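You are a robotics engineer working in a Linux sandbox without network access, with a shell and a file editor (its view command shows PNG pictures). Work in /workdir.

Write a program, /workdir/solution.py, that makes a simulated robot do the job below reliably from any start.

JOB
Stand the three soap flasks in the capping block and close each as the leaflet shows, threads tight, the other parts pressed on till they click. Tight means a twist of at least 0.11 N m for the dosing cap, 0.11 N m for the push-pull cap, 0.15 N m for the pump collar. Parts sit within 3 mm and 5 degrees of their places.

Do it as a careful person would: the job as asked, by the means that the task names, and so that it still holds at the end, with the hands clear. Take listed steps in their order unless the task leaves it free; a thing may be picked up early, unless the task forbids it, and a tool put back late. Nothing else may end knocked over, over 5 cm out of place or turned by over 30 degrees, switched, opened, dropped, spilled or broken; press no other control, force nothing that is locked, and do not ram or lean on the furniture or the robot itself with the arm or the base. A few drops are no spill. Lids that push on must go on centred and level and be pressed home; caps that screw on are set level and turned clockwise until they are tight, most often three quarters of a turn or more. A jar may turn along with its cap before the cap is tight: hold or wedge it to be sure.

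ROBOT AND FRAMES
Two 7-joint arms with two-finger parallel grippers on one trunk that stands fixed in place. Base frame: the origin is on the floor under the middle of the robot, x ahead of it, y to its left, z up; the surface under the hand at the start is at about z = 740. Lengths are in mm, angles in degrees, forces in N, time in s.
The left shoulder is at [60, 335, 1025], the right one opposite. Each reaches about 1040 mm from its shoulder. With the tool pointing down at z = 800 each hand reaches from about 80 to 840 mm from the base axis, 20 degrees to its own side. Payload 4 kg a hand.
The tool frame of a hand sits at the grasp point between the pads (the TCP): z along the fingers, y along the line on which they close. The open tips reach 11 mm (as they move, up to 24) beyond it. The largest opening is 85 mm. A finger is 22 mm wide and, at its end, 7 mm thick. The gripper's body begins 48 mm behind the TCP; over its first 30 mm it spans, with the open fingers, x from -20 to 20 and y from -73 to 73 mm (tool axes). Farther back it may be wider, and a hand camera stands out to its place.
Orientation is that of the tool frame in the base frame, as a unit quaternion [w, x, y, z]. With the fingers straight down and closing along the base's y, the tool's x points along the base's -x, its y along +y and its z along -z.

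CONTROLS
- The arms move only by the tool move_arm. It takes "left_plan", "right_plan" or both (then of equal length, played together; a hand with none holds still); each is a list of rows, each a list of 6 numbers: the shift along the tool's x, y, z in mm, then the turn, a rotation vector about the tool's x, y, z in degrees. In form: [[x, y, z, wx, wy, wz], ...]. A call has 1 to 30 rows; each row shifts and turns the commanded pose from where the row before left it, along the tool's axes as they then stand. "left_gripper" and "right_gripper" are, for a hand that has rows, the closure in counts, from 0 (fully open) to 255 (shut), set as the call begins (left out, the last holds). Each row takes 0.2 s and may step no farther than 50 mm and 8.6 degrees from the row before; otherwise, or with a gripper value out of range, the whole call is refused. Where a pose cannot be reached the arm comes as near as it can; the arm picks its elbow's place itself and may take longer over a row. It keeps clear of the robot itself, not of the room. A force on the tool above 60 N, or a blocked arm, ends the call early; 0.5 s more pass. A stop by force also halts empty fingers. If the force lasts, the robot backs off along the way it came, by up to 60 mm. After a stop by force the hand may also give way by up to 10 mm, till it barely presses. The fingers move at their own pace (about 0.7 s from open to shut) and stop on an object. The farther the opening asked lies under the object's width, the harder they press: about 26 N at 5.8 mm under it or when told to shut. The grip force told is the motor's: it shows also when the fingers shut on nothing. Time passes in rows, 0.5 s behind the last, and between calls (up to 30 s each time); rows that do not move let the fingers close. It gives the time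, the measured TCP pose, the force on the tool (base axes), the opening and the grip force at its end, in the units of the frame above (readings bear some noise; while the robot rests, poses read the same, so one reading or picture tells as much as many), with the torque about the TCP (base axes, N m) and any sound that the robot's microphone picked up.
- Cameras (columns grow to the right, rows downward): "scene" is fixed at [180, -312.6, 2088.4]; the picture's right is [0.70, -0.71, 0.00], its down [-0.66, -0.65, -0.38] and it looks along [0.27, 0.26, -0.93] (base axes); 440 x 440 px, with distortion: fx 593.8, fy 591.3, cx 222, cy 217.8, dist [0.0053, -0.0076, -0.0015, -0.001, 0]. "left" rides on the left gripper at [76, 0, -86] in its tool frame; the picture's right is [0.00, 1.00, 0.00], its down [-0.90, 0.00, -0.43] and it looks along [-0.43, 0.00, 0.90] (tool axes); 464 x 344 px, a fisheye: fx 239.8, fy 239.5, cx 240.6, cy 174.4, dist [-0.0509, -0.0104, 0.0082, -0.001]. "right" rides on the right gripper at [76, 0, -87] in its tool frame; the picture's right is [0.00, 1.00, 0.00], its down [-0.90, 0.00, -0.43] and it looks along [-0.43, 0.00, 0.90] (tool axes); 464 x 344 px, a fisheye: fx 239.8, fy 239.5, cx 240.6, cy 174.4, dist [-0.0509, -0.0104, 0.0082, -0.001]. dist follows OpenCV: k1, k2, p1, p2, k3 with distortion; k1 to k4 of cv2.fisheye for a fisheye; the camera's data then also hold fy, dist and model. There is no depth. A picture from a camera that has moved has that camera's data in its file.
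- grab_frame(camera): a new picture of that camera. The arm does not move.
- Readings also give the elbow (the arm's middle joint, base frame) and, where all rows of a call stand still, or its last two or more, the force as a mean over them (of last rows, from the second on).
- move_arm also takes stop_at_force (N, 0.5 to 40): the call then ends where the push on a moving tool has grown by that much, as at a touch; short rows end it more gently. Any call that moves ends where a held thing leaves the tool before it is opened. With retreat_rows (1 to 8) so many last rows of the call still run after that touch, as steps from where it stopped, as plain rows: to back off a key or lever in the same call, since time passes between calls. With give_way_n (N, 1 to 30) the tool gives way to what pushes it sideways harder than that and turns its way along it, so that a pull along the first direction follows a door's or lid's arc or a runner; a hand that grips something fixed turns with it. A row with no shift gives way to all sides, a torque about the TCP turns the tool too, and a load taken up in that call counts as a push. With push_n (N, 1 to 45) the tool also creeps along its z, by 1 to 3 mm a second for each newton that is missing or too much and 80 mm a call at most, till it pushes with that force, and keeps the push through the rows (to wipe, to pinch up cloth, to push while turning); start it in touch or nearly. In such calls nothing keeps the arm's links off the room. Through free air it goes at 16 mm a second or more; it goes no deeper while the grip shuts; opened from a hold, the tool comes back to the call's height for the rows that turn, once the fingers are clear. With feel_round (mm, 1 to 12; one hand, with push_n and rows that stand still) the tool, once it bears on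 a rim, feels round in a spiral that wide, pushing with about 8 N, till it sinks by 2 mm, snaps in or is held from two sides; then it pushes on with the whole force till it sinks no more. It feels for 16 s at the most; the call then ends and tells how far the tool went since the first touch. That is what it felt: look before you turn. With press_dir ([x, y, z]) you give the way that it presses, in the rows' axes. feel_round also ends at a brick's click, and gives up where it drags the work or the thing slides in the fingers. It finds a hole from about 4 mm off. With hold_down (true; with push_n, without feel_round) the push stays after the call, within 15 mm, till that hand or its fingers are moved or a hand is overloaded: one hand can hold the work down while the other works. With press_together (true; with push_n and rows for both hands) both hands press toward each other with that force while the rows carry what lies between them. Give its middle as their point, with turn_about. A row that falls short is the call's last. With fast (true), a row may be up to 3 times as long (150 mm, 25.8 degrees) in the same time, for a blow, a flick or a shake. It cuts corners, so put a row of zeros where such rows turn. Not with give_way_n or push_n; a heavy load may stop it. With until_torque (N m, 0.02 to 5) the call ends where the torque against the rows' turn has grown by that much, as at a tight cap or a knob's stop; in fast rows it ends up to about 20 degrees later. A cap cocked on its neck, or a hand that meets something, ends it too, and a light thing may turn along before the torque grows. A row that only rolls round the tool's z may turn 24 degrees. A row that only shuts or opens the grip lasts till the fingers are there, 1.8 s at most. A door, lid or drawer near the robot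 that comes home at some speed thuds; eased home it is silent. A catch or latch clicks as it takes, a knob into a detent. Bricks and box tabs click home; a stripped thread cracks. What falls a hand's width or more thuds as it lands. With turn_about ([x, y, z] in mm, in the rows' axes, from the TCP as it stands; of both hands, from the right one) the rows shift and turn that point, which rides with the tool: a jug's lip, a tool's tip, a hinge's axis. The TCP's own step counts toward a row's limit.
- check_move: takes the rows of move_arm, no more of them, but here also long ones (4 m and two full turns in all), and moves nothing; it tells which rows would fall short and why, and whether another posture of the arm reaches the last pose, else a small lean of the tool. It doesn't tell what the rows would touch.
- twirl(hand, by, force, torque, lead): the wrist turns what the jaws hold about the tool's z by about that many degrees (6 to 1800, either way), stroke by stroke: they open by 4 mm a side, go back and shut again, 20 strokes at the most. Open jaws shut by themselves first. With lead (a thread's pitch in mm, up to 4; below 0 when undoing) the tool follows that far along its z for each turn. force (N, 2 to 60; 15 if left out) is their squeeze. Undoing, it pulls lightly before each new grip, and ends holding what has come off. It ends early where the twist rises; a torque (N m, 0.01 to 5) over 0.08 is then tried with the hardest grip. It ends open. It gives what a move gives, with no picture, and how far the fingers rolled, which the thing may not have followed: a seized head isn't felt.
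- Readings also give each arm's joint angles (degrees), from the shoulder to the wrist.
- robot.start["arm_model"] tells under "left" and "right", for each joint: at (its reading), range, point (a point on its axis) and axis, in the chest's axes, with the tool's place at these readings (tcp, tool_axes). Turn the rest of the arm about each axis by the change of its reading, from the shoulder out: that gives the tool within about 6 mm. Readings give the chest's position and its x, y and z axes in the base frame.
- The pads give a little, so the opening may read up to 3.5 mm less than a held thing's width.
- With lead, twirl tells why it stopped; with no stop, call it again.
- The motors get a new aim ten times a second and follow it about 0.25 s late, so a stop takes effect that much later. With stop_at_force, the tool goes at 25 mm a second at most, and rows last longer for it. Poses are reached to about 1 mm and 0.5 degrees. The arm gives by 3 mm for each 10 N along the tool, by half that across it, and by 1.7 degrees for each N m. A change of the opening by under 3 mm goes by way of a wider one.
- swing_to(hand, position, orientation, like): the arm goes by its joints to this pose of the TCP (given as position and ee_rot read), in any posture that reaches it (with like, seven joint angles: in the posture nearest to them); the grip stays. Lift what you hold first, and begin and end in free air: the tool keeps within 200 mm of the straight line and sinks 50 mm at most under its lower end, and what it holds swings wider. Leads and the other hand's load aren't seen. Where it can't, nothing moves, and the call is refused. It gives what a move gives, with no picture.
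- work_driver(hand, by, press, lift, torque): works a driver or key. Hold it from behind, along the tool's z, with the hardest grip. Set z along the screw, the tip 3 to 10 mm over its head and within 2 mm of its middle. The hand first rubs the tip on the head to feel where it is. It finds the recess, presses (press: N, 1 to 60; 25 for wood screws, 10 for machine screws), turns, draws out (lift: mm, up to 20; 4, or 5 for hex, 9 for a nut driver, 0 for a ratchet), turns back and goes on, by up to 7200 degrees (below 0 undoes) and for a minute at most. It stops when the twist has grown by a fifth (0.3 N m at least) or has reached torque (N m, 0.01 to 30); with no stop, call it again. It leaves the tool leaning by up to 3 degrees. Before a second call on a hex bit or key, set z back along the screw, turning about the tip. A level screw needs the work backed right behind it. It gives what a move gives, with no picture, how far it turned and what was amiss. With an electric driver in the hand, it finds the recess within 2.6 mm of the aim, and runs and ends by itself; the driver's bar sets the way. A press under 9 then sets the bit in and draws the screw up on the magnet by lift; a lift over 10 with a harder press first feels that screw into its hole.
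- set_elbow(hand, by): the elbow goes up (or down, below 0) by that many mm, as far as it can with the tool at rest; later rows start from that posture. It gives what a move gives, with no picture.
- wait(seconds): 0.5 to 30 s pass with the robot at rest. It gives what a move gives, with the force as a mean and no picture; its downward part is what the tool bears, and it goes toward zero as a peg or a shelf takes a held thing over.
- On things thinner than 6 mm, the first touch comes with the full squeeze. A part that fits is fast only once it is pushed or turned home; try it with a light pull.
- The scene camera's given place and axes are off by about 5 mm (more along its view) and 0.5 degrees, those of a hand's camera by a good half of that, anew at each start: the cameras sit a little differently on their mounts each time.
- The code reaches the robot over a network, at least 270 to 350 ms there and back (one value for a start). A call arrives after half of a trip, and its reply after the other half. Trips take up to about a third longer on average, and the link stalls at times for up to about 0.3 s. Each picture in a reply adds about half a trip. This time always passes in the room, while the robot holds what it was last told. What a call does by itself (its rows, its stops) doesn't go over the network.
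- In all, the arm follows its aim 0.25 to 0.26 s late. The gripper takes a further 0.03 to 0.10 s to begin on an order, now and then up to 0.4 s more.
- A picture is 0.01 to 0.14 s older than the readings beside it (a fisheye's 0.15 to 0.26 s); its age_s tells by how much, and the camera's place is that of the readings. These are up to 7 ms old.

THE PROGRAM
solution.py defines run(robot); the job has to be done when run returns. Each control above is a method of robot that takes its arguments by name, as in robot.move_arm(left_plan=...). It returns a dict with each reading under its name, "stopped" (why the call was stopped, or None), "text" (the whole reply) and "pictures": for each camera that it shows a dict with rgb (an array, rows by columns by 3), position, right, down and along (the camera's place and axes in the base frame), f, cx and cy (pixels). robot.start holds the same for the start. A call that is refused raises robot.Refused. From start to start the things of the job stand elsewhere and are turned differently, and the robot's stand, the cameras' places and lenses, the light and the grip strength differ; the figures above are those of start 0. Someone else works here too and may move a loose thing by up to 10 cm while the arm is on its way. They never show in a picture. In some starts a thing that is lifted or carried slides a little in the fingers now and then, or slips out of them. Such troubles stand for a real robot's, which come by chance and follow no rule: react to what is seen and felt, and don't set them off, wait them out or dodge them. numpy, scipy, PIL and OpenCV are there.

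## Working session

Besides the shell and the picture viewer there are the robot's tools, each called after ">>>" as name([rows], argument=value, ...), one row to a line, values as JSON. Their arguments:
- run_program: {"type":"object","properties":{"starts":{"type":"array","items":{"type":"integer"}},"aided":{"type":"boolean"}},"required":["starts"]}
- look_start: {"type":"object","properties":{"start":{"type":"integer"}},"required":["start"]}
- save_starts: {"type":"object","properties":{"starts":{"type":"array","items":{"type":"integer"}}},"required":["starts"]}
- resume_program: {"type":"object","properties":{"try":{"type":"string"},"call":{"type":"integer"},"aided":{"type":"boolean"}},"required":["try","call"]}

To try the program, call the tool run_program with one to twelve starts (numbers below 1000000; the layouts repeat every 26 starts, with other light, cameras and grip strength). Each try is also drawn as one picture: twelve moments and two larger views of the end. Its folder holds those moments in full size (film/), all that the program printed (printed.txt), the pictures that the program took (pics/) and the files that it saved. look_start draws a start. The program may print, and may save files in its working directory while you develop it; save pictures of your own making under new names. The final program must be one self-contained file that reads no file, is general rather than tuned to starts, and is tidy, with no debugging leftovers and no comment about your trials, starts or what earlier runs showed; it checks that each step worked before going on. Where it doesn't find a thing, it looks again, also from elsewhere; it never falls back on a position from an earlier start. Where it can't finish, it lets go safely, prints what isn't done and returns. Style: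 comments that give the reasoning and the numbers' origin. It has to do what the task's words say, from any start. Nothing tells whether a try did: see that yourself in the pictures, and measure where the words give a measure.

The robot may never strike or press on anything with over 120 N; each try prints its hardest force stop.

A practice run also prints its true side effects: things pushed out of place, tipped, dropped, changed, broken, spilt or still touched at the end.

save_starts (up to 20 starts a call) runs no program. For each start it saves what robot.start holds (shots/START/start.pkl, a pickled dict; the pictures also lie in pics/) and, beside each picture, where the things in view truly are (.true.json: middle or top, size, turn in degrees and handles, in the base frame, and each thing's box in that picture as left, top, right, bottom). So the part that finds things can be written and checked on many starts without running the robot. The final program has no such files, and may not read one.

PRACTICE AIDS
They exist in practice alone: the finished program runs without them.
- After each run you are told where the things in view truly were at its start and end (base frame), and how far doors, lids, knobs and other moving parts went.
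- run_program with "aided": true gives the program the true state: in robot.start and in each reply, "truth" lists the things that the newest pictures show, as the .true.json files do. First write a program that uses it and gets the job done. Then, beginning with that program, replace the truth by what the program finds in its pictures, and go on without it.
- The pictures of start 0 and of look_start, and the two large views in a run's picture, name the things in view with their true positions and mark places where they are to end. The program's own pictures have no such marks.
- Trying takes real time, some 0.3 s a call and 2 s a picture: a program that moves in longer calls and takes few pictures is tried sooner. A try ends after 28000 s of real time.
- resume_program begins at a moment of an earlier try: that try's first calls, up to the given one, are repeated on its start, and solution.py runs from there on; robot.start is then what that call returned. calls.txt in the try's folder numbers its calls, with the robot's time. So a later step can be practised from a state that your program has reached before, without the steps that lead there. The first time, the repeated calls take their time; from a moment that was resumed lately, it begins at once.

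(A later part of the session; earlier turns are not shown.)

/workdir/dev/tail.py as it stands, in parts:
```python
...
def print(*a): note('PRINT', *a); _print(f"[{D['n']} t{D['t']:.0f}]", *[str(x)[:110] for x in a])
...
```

>>> run_program(starts=[248,249,250,251,252,253,254,255,256,257,258,259])

```text
start 248: the program ran to its end; ended at 1124 s after 440 calls; force stops 0; side effects: none; picture: runs/047_start248/film.png
truly, at the start (base frame, mm): laundry soap flask middle [664.0, 362.0, 800.0], turned 1.0 degrees; dish soap flask middle [571.0, 335.0, 800.0], turned 30.0 degrees; hand soap flask middle [420.0, 517.0, 800.0], turned 54.0 degrees; pump body middle [701.0, -259.0, 811.0], turned -90.0 degrees; pouring insert middle [504.0, -139.0, 753.0], turned -42.0 degrees; dosing cap middle [480.0, 158.0, 760.0], turned 130.0 degrees; push-pull cap middle [622.0, -45.0, 761.0], turned 142.0 degrees; push-pull nozzle middle [529.0, -192.0, 759.0], turned -26.0 degrees; dust cover middle [716.0, 22.0, 754.0], turned -126.0 degrees; pump collar middle [801.0, -172.0, 749.0], turned -113.0 degrees; pump head middle [671.0, -126.0, 762.0], turned 32.0 degrees; closure board middle [633.0, -197.0, 789.0], turned -90.0 degrees
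truly, at the end (base frame, mm): laundry soap flask middle [611.0, 185.0, 808.0], turned -91.0 degrees; dish soap flask middle [610.0, 99.0, 808.0], turned 90.0 degrees; hand soap flask middle [610.0, 16.0, 808.0], turned 89.0 degrees; pump body middle [609.0, 15.0, 841.0], turned -80.0 degrees; dosing cap middle [611.0, 185.0, 874.0], turned -47.0 degrees; push-pull cap middle [610.0, 99.0, 871.0], turned -3.0 degrees; dust cover middle [610.0, 99.0, 886.0], turned -118.0 degrees; pump collar middle [610.0, 16.0, 864.0], turned 73.0 degrees; pump head middle [600.0, 15.0, 899.0], turned -90.0 degrees; closure board middle [633.0, -197.0, 789.0], turned -90.0 degrees
green flask: the green flask slipped out of the fingers
pink flask: the fingers closed to 39 mm, which is not the pink flask
pink flask: the pink flask slipped out of the fingers
The three flasks stand in the block and are closed.

start 249: the program ran to its end; ended at 644 s after 270 calls; force stops 0; side effects: none; picture: runs/047_start249/film.png
truly, at the start (base frame, mm): laundry soap flask middle [582.0, 410.0, 800.0], turned -25.0 degrees; dish soap flask middle [543.0, 281.0, 800.0], turned 114.0 degrees; hand soap flask middle [691.0, 379.0, 800.0], turned 4.0 degrees; pump body middle [701.0, -259.0, 811.0], turned -90.0 degrees; pouring insert middle [513.0, -308.0, 753.0], turned 29.0 degrees; dosing cap middle [851.0, -96.0, 760.0], turned 97.0 degrees; push-pull cap middle [726.0, -341.0, 758.0], turned 118.0 degrees; push-pull nozzle middle [522.0, 82.0, 749.0], turned -162.0 degrees; dust cover middle [681.0, -8.0, 754.0], turned -157.0 degrees; pump collar middle [471.0, -232.0, 749.0], turned -119.0 degrees; pump head middle [626.0, -359.0, 752.0], turned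 -31.0 degrees; closure board middle [633.0, -197.0, 789.0], turned -90.0 degrees; closure leaflet middle [867.0, 180.0, 873.0], turned -82.0 degrees
truly, at the end (base frame, mm): laundry soap flask middle [611.0, 184.0, 808.0], turned -90.0 degrees; dish soap flask middle [610.0, 100.0, 808.0], turned 90.0 degrees; hand soap flask middle [610.0, 16.0, 808.0], turned -90.0 degrees; pump body middle [610.0, 16.0, 841.0], turned -44.0 degrees; dosing cap middle [611.0, 184.0, 874.0], turned -54.0 degrees; push-pull cap middle [610.0, 100.0, 871.0], turned 0.0 degrees; dust cover middle [610.0, 100.0, 886.0], turned -111.0 degrees; pump collar middle [610.0, 16.0, 864.0], turned 104.0 degrees; pump head middle [601.0, 16.0, 899.0], turned -91.0 degrees; closure board middle [633.0, -197.0, 789.0], turned -90.0 degrees
The three flasks stand in the block and are closed.

start 250: the program ran to its end; ended at 807 s after 323 calls; force stops 0; side effects: none; picture: runs/047_start250/film.png
truly, at the start (base frame, mm): laundry soap flask middle [577.0, 447.0, 800.0], turned -153.0 degrees; dish soap flask middle [485.0, 349.0, 800.0], turned 5.0 degrees; hand soap flask middle [435.0, 127.0, 800.0], turned -14.0 degrees; pump body middle [623.0, -277.0, 811.0], turned -95.0 degrees; pouring insert middle [538.0, -11.0, 753.0], turned 166.0 degrees; dosing cap middle [666.0, 99.0, 760.0], turned 171.0 degrees; push-pull cap middle [522.0, -63.0, 758.0], turned -80.0 degrees; push-pull nozzle middle [401.0, 44.0, 749.0], turned -25.0 degrees; dust cover middle [885.0, -178.0, 754.0], turned -17.0 degrees; pump collar middle [770.0, -179.0, 749.0], turned -7.0 degrees; pump head middle [556.0, -138.0, 762.0], turned -131.0 degrees; closure board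 middle [561.0, -209.0, 789.0], turned -95.0 degrees; closure leaflet middle [845.0, 202.0, 873.0], turned -99.0 degrees
truly, at the end (base frame, mm): laundry soap flask middle [610.0, 184.0, 808.0], turned 90.0 degrees; dish soap flask middle [610.0, 101.0, 808.0], turned -90.0 degrees; hand soap flask middle [610.0, 15.0, 808.0], turned -91.0 degrees; pump body middle [610.0, 15.0, 841.0], turned -67.0 degrees; dosing cap middle [610.0, 184.0, 874.0], turned 1.0 degrees; push-pull cap middle [610.0, 101.0, 871.0], turned 59.0 degrees; dust cover middle [610.0, 101.0, 886.0], turned 15.0 degrees; pump collar middle [610.0, 15.0, 864.0], turned -176.0 degrees; pump head middle [600.0, 15.0, 899.0], turned -90.0 degrees; closure board middle [560.0, -210.0, 789.0], turned -96.0 degrees
collar: the collar is not where it was
The three flasks stand in the block and are closed.

start 251: the program ran to its end; ended at 2319 s after 890 calls; force stops 0; side effects: none; picture: runs/047_start251/film.png
truly, at the start (base frame, mm): laundry soap flask middle [571.0, 321.0, 800.0], turned -86.0 degrees; dish soap flask middle [739.0, 331.0, 800.0], turned -47.0 degrees; hand soap flask middle [704.0, 148.0, 800.0], turned -36.0 degrees; pump body middle [698.0, -368.0, 811.0], turned -65.0 degrees; pouring insert middle [523.0, 88.0, 753.0], turned -38.0 degrees; dosing cap middle [497.0, -130.0, 760.0], turned -24.0 degrees; push-pull cap middle [829.0, -257.0, 758.0], turned -157.0 degrees; push-pull nozzle middle [529.0, -475.0, 748.0], turned -66.0 degrees; dust cover middle [564.0, -254.0, 764.0], turned 126.0 degrees; pump collar middle [748.0, -356.0, 754.0], turned -69.0 degrees; pump head middle [743.0, -29.0, 752.0], turned -166.0 degrees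; closure board middle [610.0, -341.0, 789.0], turned -65.0 degrees
truly, at the end (base frame, mm): laundry soap flask middle [660.0, 86.0, 808.0], turned -90.0 degrees; dish soap flask middle [660.0, -1.0, 808.0], turned -88.0 degrees; hand soap flask middle [661.0, -84.0, 808.0], turned -90.0 degrees; pump body middle [661.0, -85.0, 841.0], turned -45.0 degrees; dosing cap middle [660.0, 86.0, 874.0], turned 178.0 degrees; push-pull cap middle [660.0, -1.0, 871.0], turned 169.0 degrees; dust cover middle [660.0, -1.0, 886.0], turned 157.0 degrees; pump collar middle [661.0, -84.0, 864.0], turned -2.0 degrees; pump head middle [651.0, -84.0, 899.0], turned -91.0 degrees; closure board middle [610.0, -340.0, 789.0], turned -65.0 degrees
green flask: the green flask slipped out of the fingers
push-pull cap: the push-pull cap slipped out of the fingers
push-pull cap: the fingertips do not feel the push-pull cap
push-pull cap: the push-pull cap slipped out of the fingers
collar: the collar is not where it was
collar: the collar slipped out of the fingers
collar: the collar is not where it was
The three flasks stand in the block and are closed.

start 252: the program ran to its end; ended at 919 s after 368 calls; force stops 0; side effects: none; picture: runs/047_start252/film.png
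truly, at the start (base frame, mm): laundry soap flask middle [560.0, 263.0, 800.0], turned -35.0 degrees; dish soap flask middle [691.0, 344.0, 800.0], turned -132.0 degrees; hand soap flask middle [508.0, 70.0, 800.0], turned -121.0 degrees; pump body middle [751.0, -309.0, 811.0], turned -90.0 degrees; pouring insert middle [728.0, -13.0, 753.0], turned 162.0 degrees; dosing cap middle [688.0, -391.0, 757.0], turned 13.0 degrees; push-pull cap middle [617.0, -344.0, 768.0], turned 60.0 degrees; push-pull nozzle middle [735.0, -63.0, 749.0], turned 179.0 degrees; dust cover middle [505.0, 6.0, 754.0], turned -158.0 degrees; pump collar middle [400.0, -58.0, 749.0], turned -60.0 degrees; pump head middle [919.0, -333.0, 752.0], turned 176.0 degrees; closure board middle [683.0, -247.0, 789.0], turned -90.0 degrees
truly, at the end (base frame, mm): laundry soap flask middle [660.0, 136.0, 808.0], turned -90.0 degrees; dish soap flask middle [661.0, 50.0, 808.0], turned -90.0 degrees; hand soap flask middle [660.0, -34.0, 808.0], turned -91.0 degrees; pump body middle [660.0, -35.0, 841.0], turned -59.0 degrees; dosing cap middle [660.0, 136.0, 874.0], turned 97.0 degrees; push-pull cap middle [661.0, 50.0, 871.0], turned -45.0 degrees; dust cover middle [661.0, 50.0, 886.0], turned -148.0 degrees; pump collar middle [660.0, -34.0, 864.0], turned 135.0 degrees; pump head middle [650.0, -35.0, 899.0], turned -90.0 degrees; closure board middle [683.0, -247.0, 789.0], turned -90.0 degrees
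The three flasks stand in the block and are closed.

start 253: the program ran to its end; ended at 743 s after 308 calls; force stops 0; side effects: none; picture: runs/047_start253/film.png
truly, at the start (base frame, mm): laundry soap flask middle [546.0, 183.0, 800.0], turned 104.0 degrees; dish soap flask middle [730.0, 175.0, 800.0], turned 48.0 degrees; hand soap flask middle [827.0, 295.0, 800.0], turned 91.0 degrees; pump body middle [751.0, -309.0, 811.0], turned -90.0 degrees; pouring insert middle [524.0, -207.0, 753.0], turned 4.0 degrees; dosing cap middle [496.0, -282.0, 760.0], turned 14.0 degrees; push-pull cap middle [509.0, -146.0, 758.0], turned 93.0 degrees; push-pull nozzle middle [739.0, 108.0, 749.0], turned 56.0 degrees; dust cover middle [864.0, -247.0, 754.0], turned -48.0 degrees; pump collar middle [552.0, -396.0, 749.0], turned 7.0 degrees; pump head middle [648.0, -385.0, 752.0], turned -64.0 degrees; closure board middle [683.0, -247.0, 789.0], turned -90.0 degrees
truly, at the end (base frame, mm): laundry soap flask middle [660.0, 135.0, 808.0], turned 90.0 degrees; dish soap flask middle [661.0, 50.0, 808.0], turned -91.0 degrees; hand soap flask middle [660.0, -34.0, 808.0], turned 88.0 degrees; pump body middle [660.0, -34.0, 841.0], turned -79.0 degrees; dosing cap middle [660.0, 135.0, 874.0], turned 14.0 degrees; push-pull cap middle [661.0, 50.0, 871.0], turned -127.0 degrees; push-pull nozzle middle [661.0, 50.0, 885.0], turned 38.0 degrees; dust cover middle [661.0, 50.0, 886.0], turned -18.0 degrees; pump collar middle [660.0, -34.0, 864.0], turned -142.0 degrees; pump head middle [650.0, -33.0, 899.0], turned -93.0 degrees; closure board middle [683.0, -247.0, 789.0], turned -90.0 degrees
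The three flasks stand in the block and are closed.

start 254: the program ran to its end; ended at 835 s after 363 calls; force stops 0; side effects: none; picture: runs/047_start254/film.png
truly, at the start (base frame, mm): laundry soap flask middle [472.0, 56.0, 800.0], turned -101.0 degrees; dish soap flask middle [699.0, 246.0, 800.0], turned -124.0 degrees; hand soap flask middle [614.0, 201.0, 800.0], turned -145.0 degrees; pump body middle [701.0, -359.0, 811.0], turned -90.0 degrees; pouring insert middle [514.0, -200.0, 753.0], turned -137.0 degrees; dosing cap middle [388.0, -278.0, 760.0], turned -135.0 degrees; push-pull cap middle [612.0, -339.0, 768.0], turned 123.0 degrees; push-pull nozzle middle [719.0, -124.0, 749.0], turned 135.0 degrees; dust cover middle [695.0, -254.0, 764.0], turned 123.0 degrees; pump collar middle [762.0, -462.0, 749.0], turned -89.0 degrees; pump head middle [700.0, -45.0, 752.0], turned 32.0 degrees; closure board middle [633.0, -297.0, 789.0], turned -90.0 degrees
truly, at the end (base frame, mm): laundry soap flask middle [610.0, 86.0, 808.0], turned -90.0 degrees; dish soap flask middle [611.0, 0.0, 808.0], turned -90.0 degrees; hand soap flask middle [610.0, -85.0, 808.0], turned 90.0 degrees; pouring insert middle [610.0, 86.0, 873.0], turned -100.0 degrees; dosing cap middle [610.0, 86.0, 874.0], turned 119.0 degrees; push-pull cap middle [611.0, 0.0, 871.0], turned -80.0 degrees; push-pull nozzle middle [611.0, 0.0, 885.0], turned 149.0 degrees; dust cover middle [611.0, 0.0, 886.0], turned 157.0 degrees; pump collar middle [610.0, -85.0, 864.0], turned 112.0 degrees; pump head middle [601.0, -85.0, 899.0], turned -89.0 degrees; closure board middle [633.0, -297.0, 789.0], turned -90.0 degrees
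The three flasks stand in the block and are closed.

start 255: the program ran to its end; ended at 669 s after 276 calls; force stops 0; side effects: none; picture: runs/047_start255/film.png
truly, at the start (base frame, mm): laundry soap flask middle [553.0, 269.0, 800.0], turned -27.0 degrees; dish soap flask middle [679.0, 290.0, 800.0], turned -129.0 degrees; hand soap flask middle [575.0, 140.0, 800.0], turned -13.0 degrees; pump body middle [814.0, -402.0, 811.0], turned -106.0 degrees; pouring insert middle [575.0, 52.0, 753.0], turned 158.0 degrees; dosing cap middle [440.0, -238.0, 760.0], turned 161.0 degrees; push-pull cap middle [779.0, -245.0, 768.0], turned -154.0 degrees; push-pull nozzle middle [534.0, -287.0, 749.0], turned 75.0 degrees; dust cover middle [697.0, -364.0, 764.0], turned -40.0 degrees; pump collar middle [543.0, -180.0, 749.0], turned 137.0 degrees; pump head middle [750.0, -128.0, 752.0], turned -149.0 degrees; closure board middle [766.0, -324.0, 789.0], turned -106.0 degrees
truly, at the end (base frame, mm): laundry soap flask middle [660.0, 85.0, 808.0], turned -91.0 degrees; dish soap flask middle [661.0, 0.0, 808.0], turned -90.0 degrees; hand soap flask middle [661.0, -85.0, 808.0], turned -90.0 degrees; pump body middle [660.0, -85.0, 841.0], turned -82.0 degrees; pouring insert middle [660.0, 85.0, 873.0], turned 150.0 degrees; dosing cap middle [660.0, 85.0, 874.0], turned 134.0 degrees; push-pull cap middle [661.0, 0.0, 871.0], turned 49.0 degrees; push-pull nozzle middle [661.0, 0.0, 885.0], turned 100.0 degrees; dust cover middle [661.0, 0.0, 886.0], turned -11.0 degrees; pump collar middle [661.0, -85.0, 864.0], turned -51.0 degrees; pump head middle [650.0, -85.0, 899.0], turned -90.0 degrees
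The three flasks stand in the block and are closed.

start 256: the program ran to its end; ended at 1155 s after 432 calls; force stops 0; side effects: none; picture: runs/047_start256/film.png
truly, at the start (base frame, mm): laundry soap flask middle [492.0, 119.0, 800.0], turned 29.0 degrees; dish soap flask middle [658.0, 401.0, 800.0], turned 176.0 degrees; hand soap flask middle [533.0, 367.0, 800.0], turned 127.0 degrees; pump body middle [589.0, -229.0, 811.0], turned -99.0 degrees; pouring insert middle [616.0, -323.0, 753.0], turned 79.0 degrees; dosing cap middle [526.0, -224.0, 770.0], turned 63.0 degrees; push-pull cap middle [693.0, -46.0, 758.0], turned -142.0 degrees; push-pull nozzle middle [823.0, -171.0, 749.0], turned 85.0 degrees; dust cover middle [507.0, 38.0, 754.0], turned -154.0 degrees; pump collar middle [474.0, -51.0, 759.0], turned -100.0 degrees; pump head middle [456.0, -112.0, 762.0], turned 122.0 degrees; closure board middle [532.0, -156.0, 789.0], turned -99.0 degrees; closure leaflet middle [868.0, 108.0, 873.0], turned -82.0 degrees
truly, at the end (base frame, mm): laundry soap flask middle [610.0, 186.0, 808.0], turned 90.0 degrees; dish soap flask middle [610.0, 100.0, 808.0], turned 91.0 degrees; hand soap flask middle [609.0, 16.0, 808.0], turned 90.0 degrees; pump body middle [609.0, 16.0, 841.0], turned -71.0 degrees; dosing cap middle [610.0, 186.0, 874.0], turned 99.0 degrees; push-pull cap middle [610.0, 101.0, 871.0], turned 132.0 degrees; dust cover middle [610.0, 101.0, 886.0], turned -151.0 degrees; pump collar middle [609.0, 16.0, 864.0], turned 75.0 degrees; pump head middle [600.0, 16.0, 899.0], turned -91.0 degrees; closure board middle [532.0, -156.0, 789.0], turned -99.0 degrees
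blue flask: the blue flask slipped out of the fingers
dosing cap: the dosing cap slipped out of the fingers
dosing cap: the dosing cap slid so far that the fingers hold it by another part
dosing cap: the dosing cap slipped out of the fingers
The three flasks stand in the block and are closed.

start 257: the program ran to its end; ended at 710 s after 306 calls; force stops 0; side effects: none; picture: runs/047_start257/film.png
truly, at the start (base frame, mm): laundry soap flask middle [751.0, 296.0, 800.0], turned -18.0 degrees; dish soap flask middle [494.0, 260.0, 800.0], turned -104.0 degrees; hand soap flask middle [734.0, 216.0, 800.0], turned 121.0 degrees; pump body middle [782.0, -407.0, 811.0], turned -109.0 degrees; pouring insert middle [541.0, -316.0, 753.0], turned 1.0 degrees; dosing cap middle [744.0, -175.0, 757.0], turned 158.0 degrees; push-pull cap middle [526.0, -58.0, 758.0], turned -130.0 degrees; push-pull nozzle middle [759.0, -127.0, 749.0], turned -79.0 degrees; dust cover middle [481.0, -332.0, 754.0], turned 25.0 degrees; pump collar middle [552.0, -217.0, 749.0], turned -40.0 degrees; pump head middle [656.0, -288.0, 762.0], turned -113.0 degrees; closure board middle [738.0, -326.0, 789.0], turned -109.0 degrees
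truly, at the end (base frame, mm): laundry soap flask middle [659.0, 84.0, 808.0], turned -90.0 degrees; dish soap flask middle [661.0, 0.0, 808.0], turned -90.0 degrees; hand soap flask middle [660.0, -85.0, 808.0], turned 90.0 degrees; pump body middle [661.0, -85.0, 841.0], turned -79.0 degrees; dosing cap middle [659.0, 84.0, 874.0], turned -109.0 degrees; push-pull cap middle [661.0, 0.0, 871.0], turned 39.0 degrees; dust cover middle [661.0, 0.0, 886.0], turned 66.0 degrees; pump collar middle [660.0, -85.0, 864.0], turned 150.0 degrees; pump head middle [651.0, -85.0, 899.0], turned -89.0 degrees
The three flasks stand in the block and are closed.

start 258: the program ran to its end; ended at 764 s after 301 calls; force stops 0; side effects: none; picture: runs/047_start258/film.png
truly, at the start (base frame, mm): laundry soap flask middle [630.0, 270.0, 800.0], turned -51.0 degrees; dish soap flask middle [550.0, 288.0, 800.0], turned 68.0 degrees; hand soap flask middle [755.0, 83.0, 800.0], turned 16.0 degrees; pump body middle [751.0, -319.0, 811.0], turned -90.0 degrees; pouring insert middle [545.0, -346.0, 753.0], turned 110.0 degrees; dosing cap middle [677.0, -159.0, 770.0], turned 58.0 degrees; push-pull cap middle [953.0, -258.0, 758.0], turned -79.0 degrees; push-pull nozzle middle [733.0, -70.0, 749.0], turned -29.0 degrees; dust cover middle [687.0, -428.0, 754.0], turned 113.0 degrees; pump collar middle [490.0, -106.0, 749.0], turned -138.0 degrees; pump head middle [755.0, -168.0, 762.0], turned -25.0 degrees; closure board middle [682.0, -257.0, 789.0], turned -90.0 degrees
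truly, at the end (base frame, mm): laundry soap flask middle [660.0, 134.0, 808.0], turned -90.0 degrees; dish soap flask middle [661.0, 50.0, 808.0], turned 89.0 degrees; hand soap flask middle [659.0, -35.0, 808.0], turned -92.0 degrees; pump body middle [659.0, -35.0, 841.0], turned -62.0 degrees; pouring insert middle [660.0, 134.0, 873.0], turned -173.0 degrees; dosing cap middle [660.0, 134.0, 874.0], turned -93.0 degrees; push-pull cap middle [661.0, 50.0, 871.0], turned -163.0 degrees; push-pull nozzle middle [661.0, 50.0, 885.0], turned -37.0 degrees; dust cover middle [661.0, 50.0, 886.0], turned 120.0 degrees; pump collar middle [659.0, -35.0, 864.0], turned 41.0 degrees; pump head middle [649.0, -35.0, 899.0], turned -91.0 degrees; closure board middle [682.0, -257.0, 789.0], turned -90.0 degrees
The three flasks stand in the block and are closed.

start 259: the program ran to its end; ended at 689 s after 293 calls; force stops 0; side effects: none; picture: runs/047_start259/film.png
truly, at the start (base frame, mm): laundry soap flask middle [701.0, 448.0, 800.0], turned -102.0 degrees; dish soap flask middle [550.0, 280.0, 800.0], turned -102.0 degrees; hand soap flask middle [504.0, 359.0, 800.0], turned -152.0 degrees; pump body middle [793.0, -287.0, 811.0], turned -89.0 degrees; pouring insert middle [717.0, -8.0, 753.0], turned -40.0 degrees; dosing cap middle [719.0, -226.0, 770.0], turned 128.0 degrees; push-pull cap middle [555.0, -40.0, 758.0], turned -50.0 degrees; push-pull nozzle middle [652.0, -90.0, 749.0], turned -55.0 degrees; dust cover middle [563.0, 115.0, 754.0], turned -136.0 degrees; pump collar middle [585.0, -95.0, 749.0], turned -1.0 degrees; pump head middle [505.0, -250.0, 752.0], turned -52.0 degrees; closure board middle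 [724.0, -226.0, 789.0], turned -89.0 degrees; closure leaflet middle [899.0, 224.0, 873.0], turned -89.0 degrees
truly, at the end (base frame, mm): laundry soap flask middle [660.0, 185.0, 808.0], turned -91.0 degrees; dish soap flask middle [660.0, 101.0, 808.0], turned -90.0 degrees; hand soap flask middle [659.0, 16.0, 808.0], turned 90.0 degrees; pump body middle [660.0, 16.0, 841.0], turned -57.0 degrees; dosing cap middle [660.0, 185.0, 874.0], turned -10.0 degrees; push-pull cap middle [660.0, 101.0, 871.0], turned 111.0 degrees; dust cover middle [660.0, 101.0, 886.0], turned -146.0 degrees; pump collar middle [659.0, 16.0, 864.0], turned 178.0 degrees; pump head middle [650.0, 16.0, 899.0], turned -90.0 degrees
The three flasks stand in the block and are closed.
```

```bash
cd /workdir; md5sum solution.py runs/047_start259/solution.py runs/046_start236/solution.py; grep -l slipped runs/04[67]_start*/printed.txt; cat runs/04[67]_start*/printed.txt | sed 's/^[^:]*: //' | sed -E 's/the (blue flask|green flask|pink flask|insert|dosing cap|push-pull cap|nozzle|dust cover|pump head|pump|collar)/X/' | sort | uniq -c; python - <<'EOF'
import glob,cv2,numpy as np
I=[]
for d in sorted(glob.glob('/workdir/runs/04[67]_start*')):
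    im=cv2.imread(d+'/film.png')[400:600,1020:1220];im=cv2.resize(im,(300,300),interpolation=cv2.INTER_CUBIC)
    F=sorted(glob.glob(d+'/film/*'))
    cv2.putText(im,d[-3:],(3,16),0,.6,(0,255,255));I.append(im)
print(F)
cv2.imwrite('/workdir/dev/ends.png',np.vstack([np.hstack(I[i:i+6]) for i in range(0,24,6)]))
EOF
```

```text
9363502aa793d506ea550a37a0a3bf5e  solution.py
9363502aa793d506ea550a37a0a3bf5e  runs/047_start259/solution.py
9363502aa793d506ea550a37a0a3bf5e  runs/046_start236/solution.py
runs/046_start237/printed.txt
runs/046_start238/printed.txt
runs/046_start244/printed.txt
runs/046_start245/printed.txt
runs/047_start248/printed.txt
runs/047_start251/printed.txt
runs/047_start256/printed.txt
     24 The three flasks stand in the block and are closed.
     11 X is not where it was
      3 X slid so far that the fingers hold it by another part
     16 X slipped out of the fingers
      1 the fingers closed to 39 mm, which is not X
      1 the fingertips do not feel X
['/workdir/runs/047_start259/film/00_0s.png', '/workdir/runs/047_start259/film/01_25s.png', '/workdir/runs/047_start259/film/02_54s.png', '/workdir/runs/047_start259/film/03_102s.png', '/workdir/runs/047_start259/film/04_129s.png', '/workdir/runs/047_start259/film/05_171s.png', '/workdir/runs/047_start259/film/06_232s.png', '/workdir/runs/047_start259/film/07_298s.png', '/workdir/runs/047_start259/film/08_373s.png', '/workdir/runs/047_start259/film/09_461s.png', '/workdir/runs/047_start259/film/10_572s.png', '/workdir/runs/047_start259/film/11_689s.png']
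```

View /workdir/runs/047_start251/film.png

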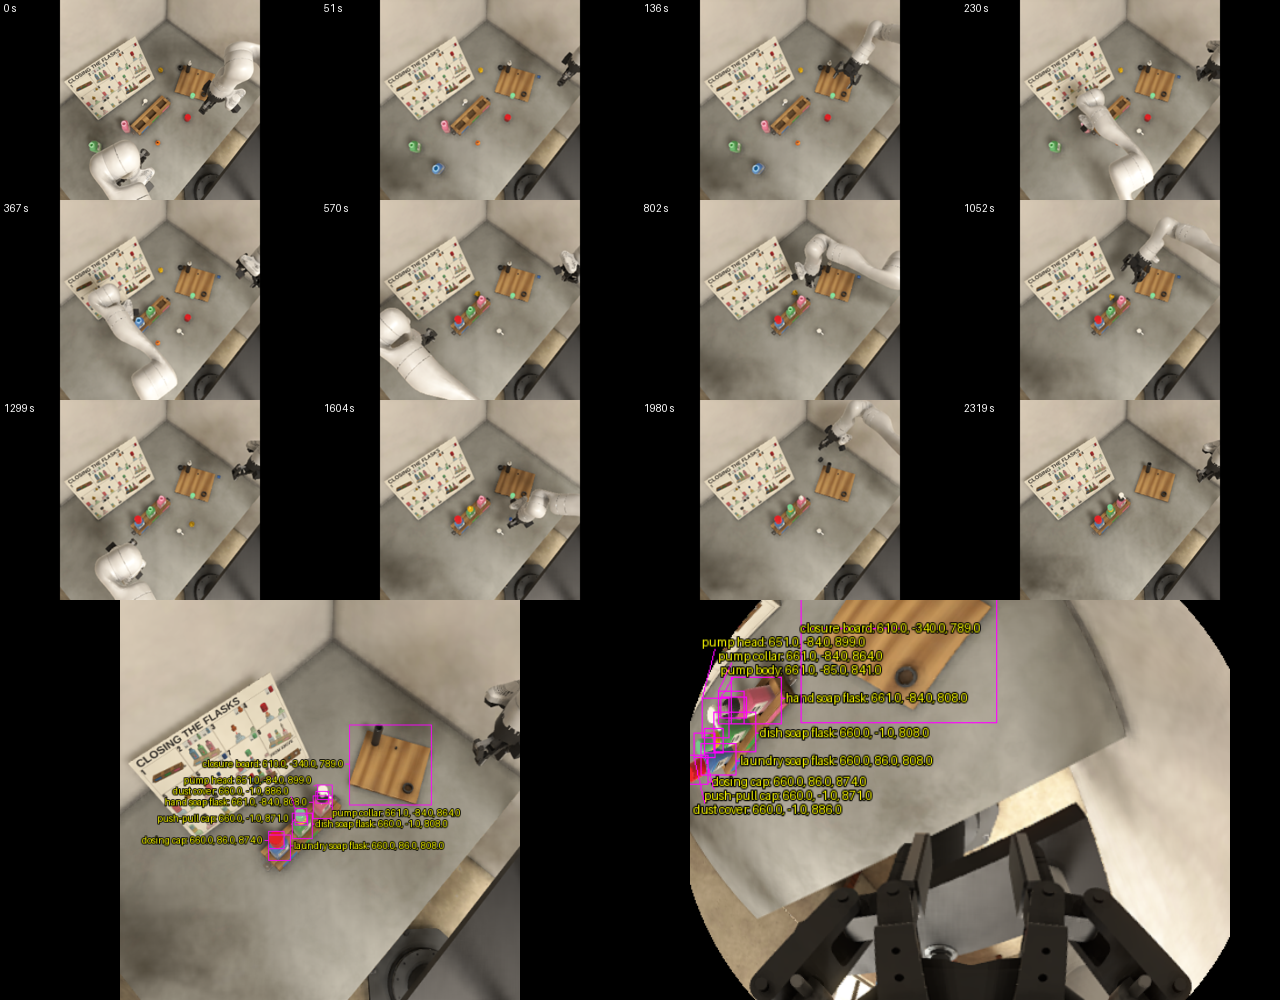

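View /workdir/dev/ends.png

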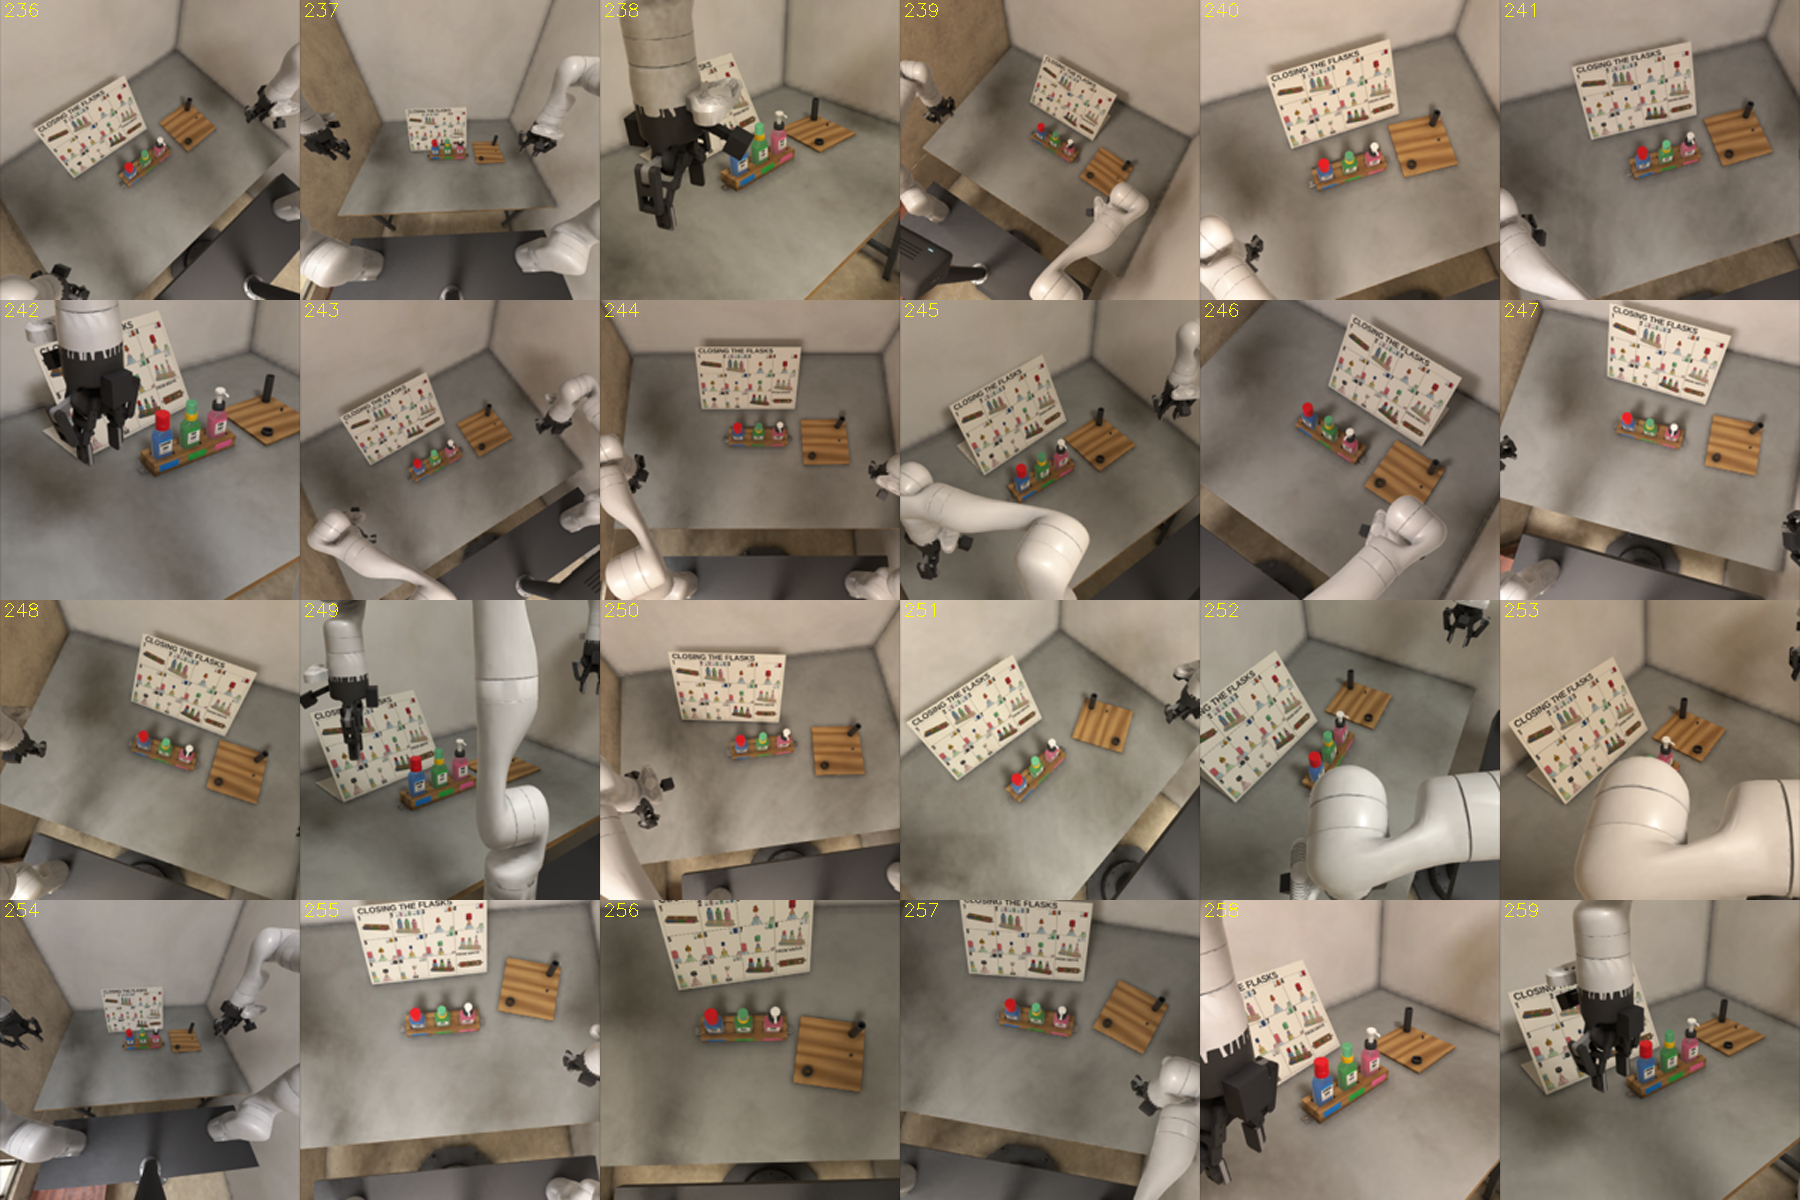

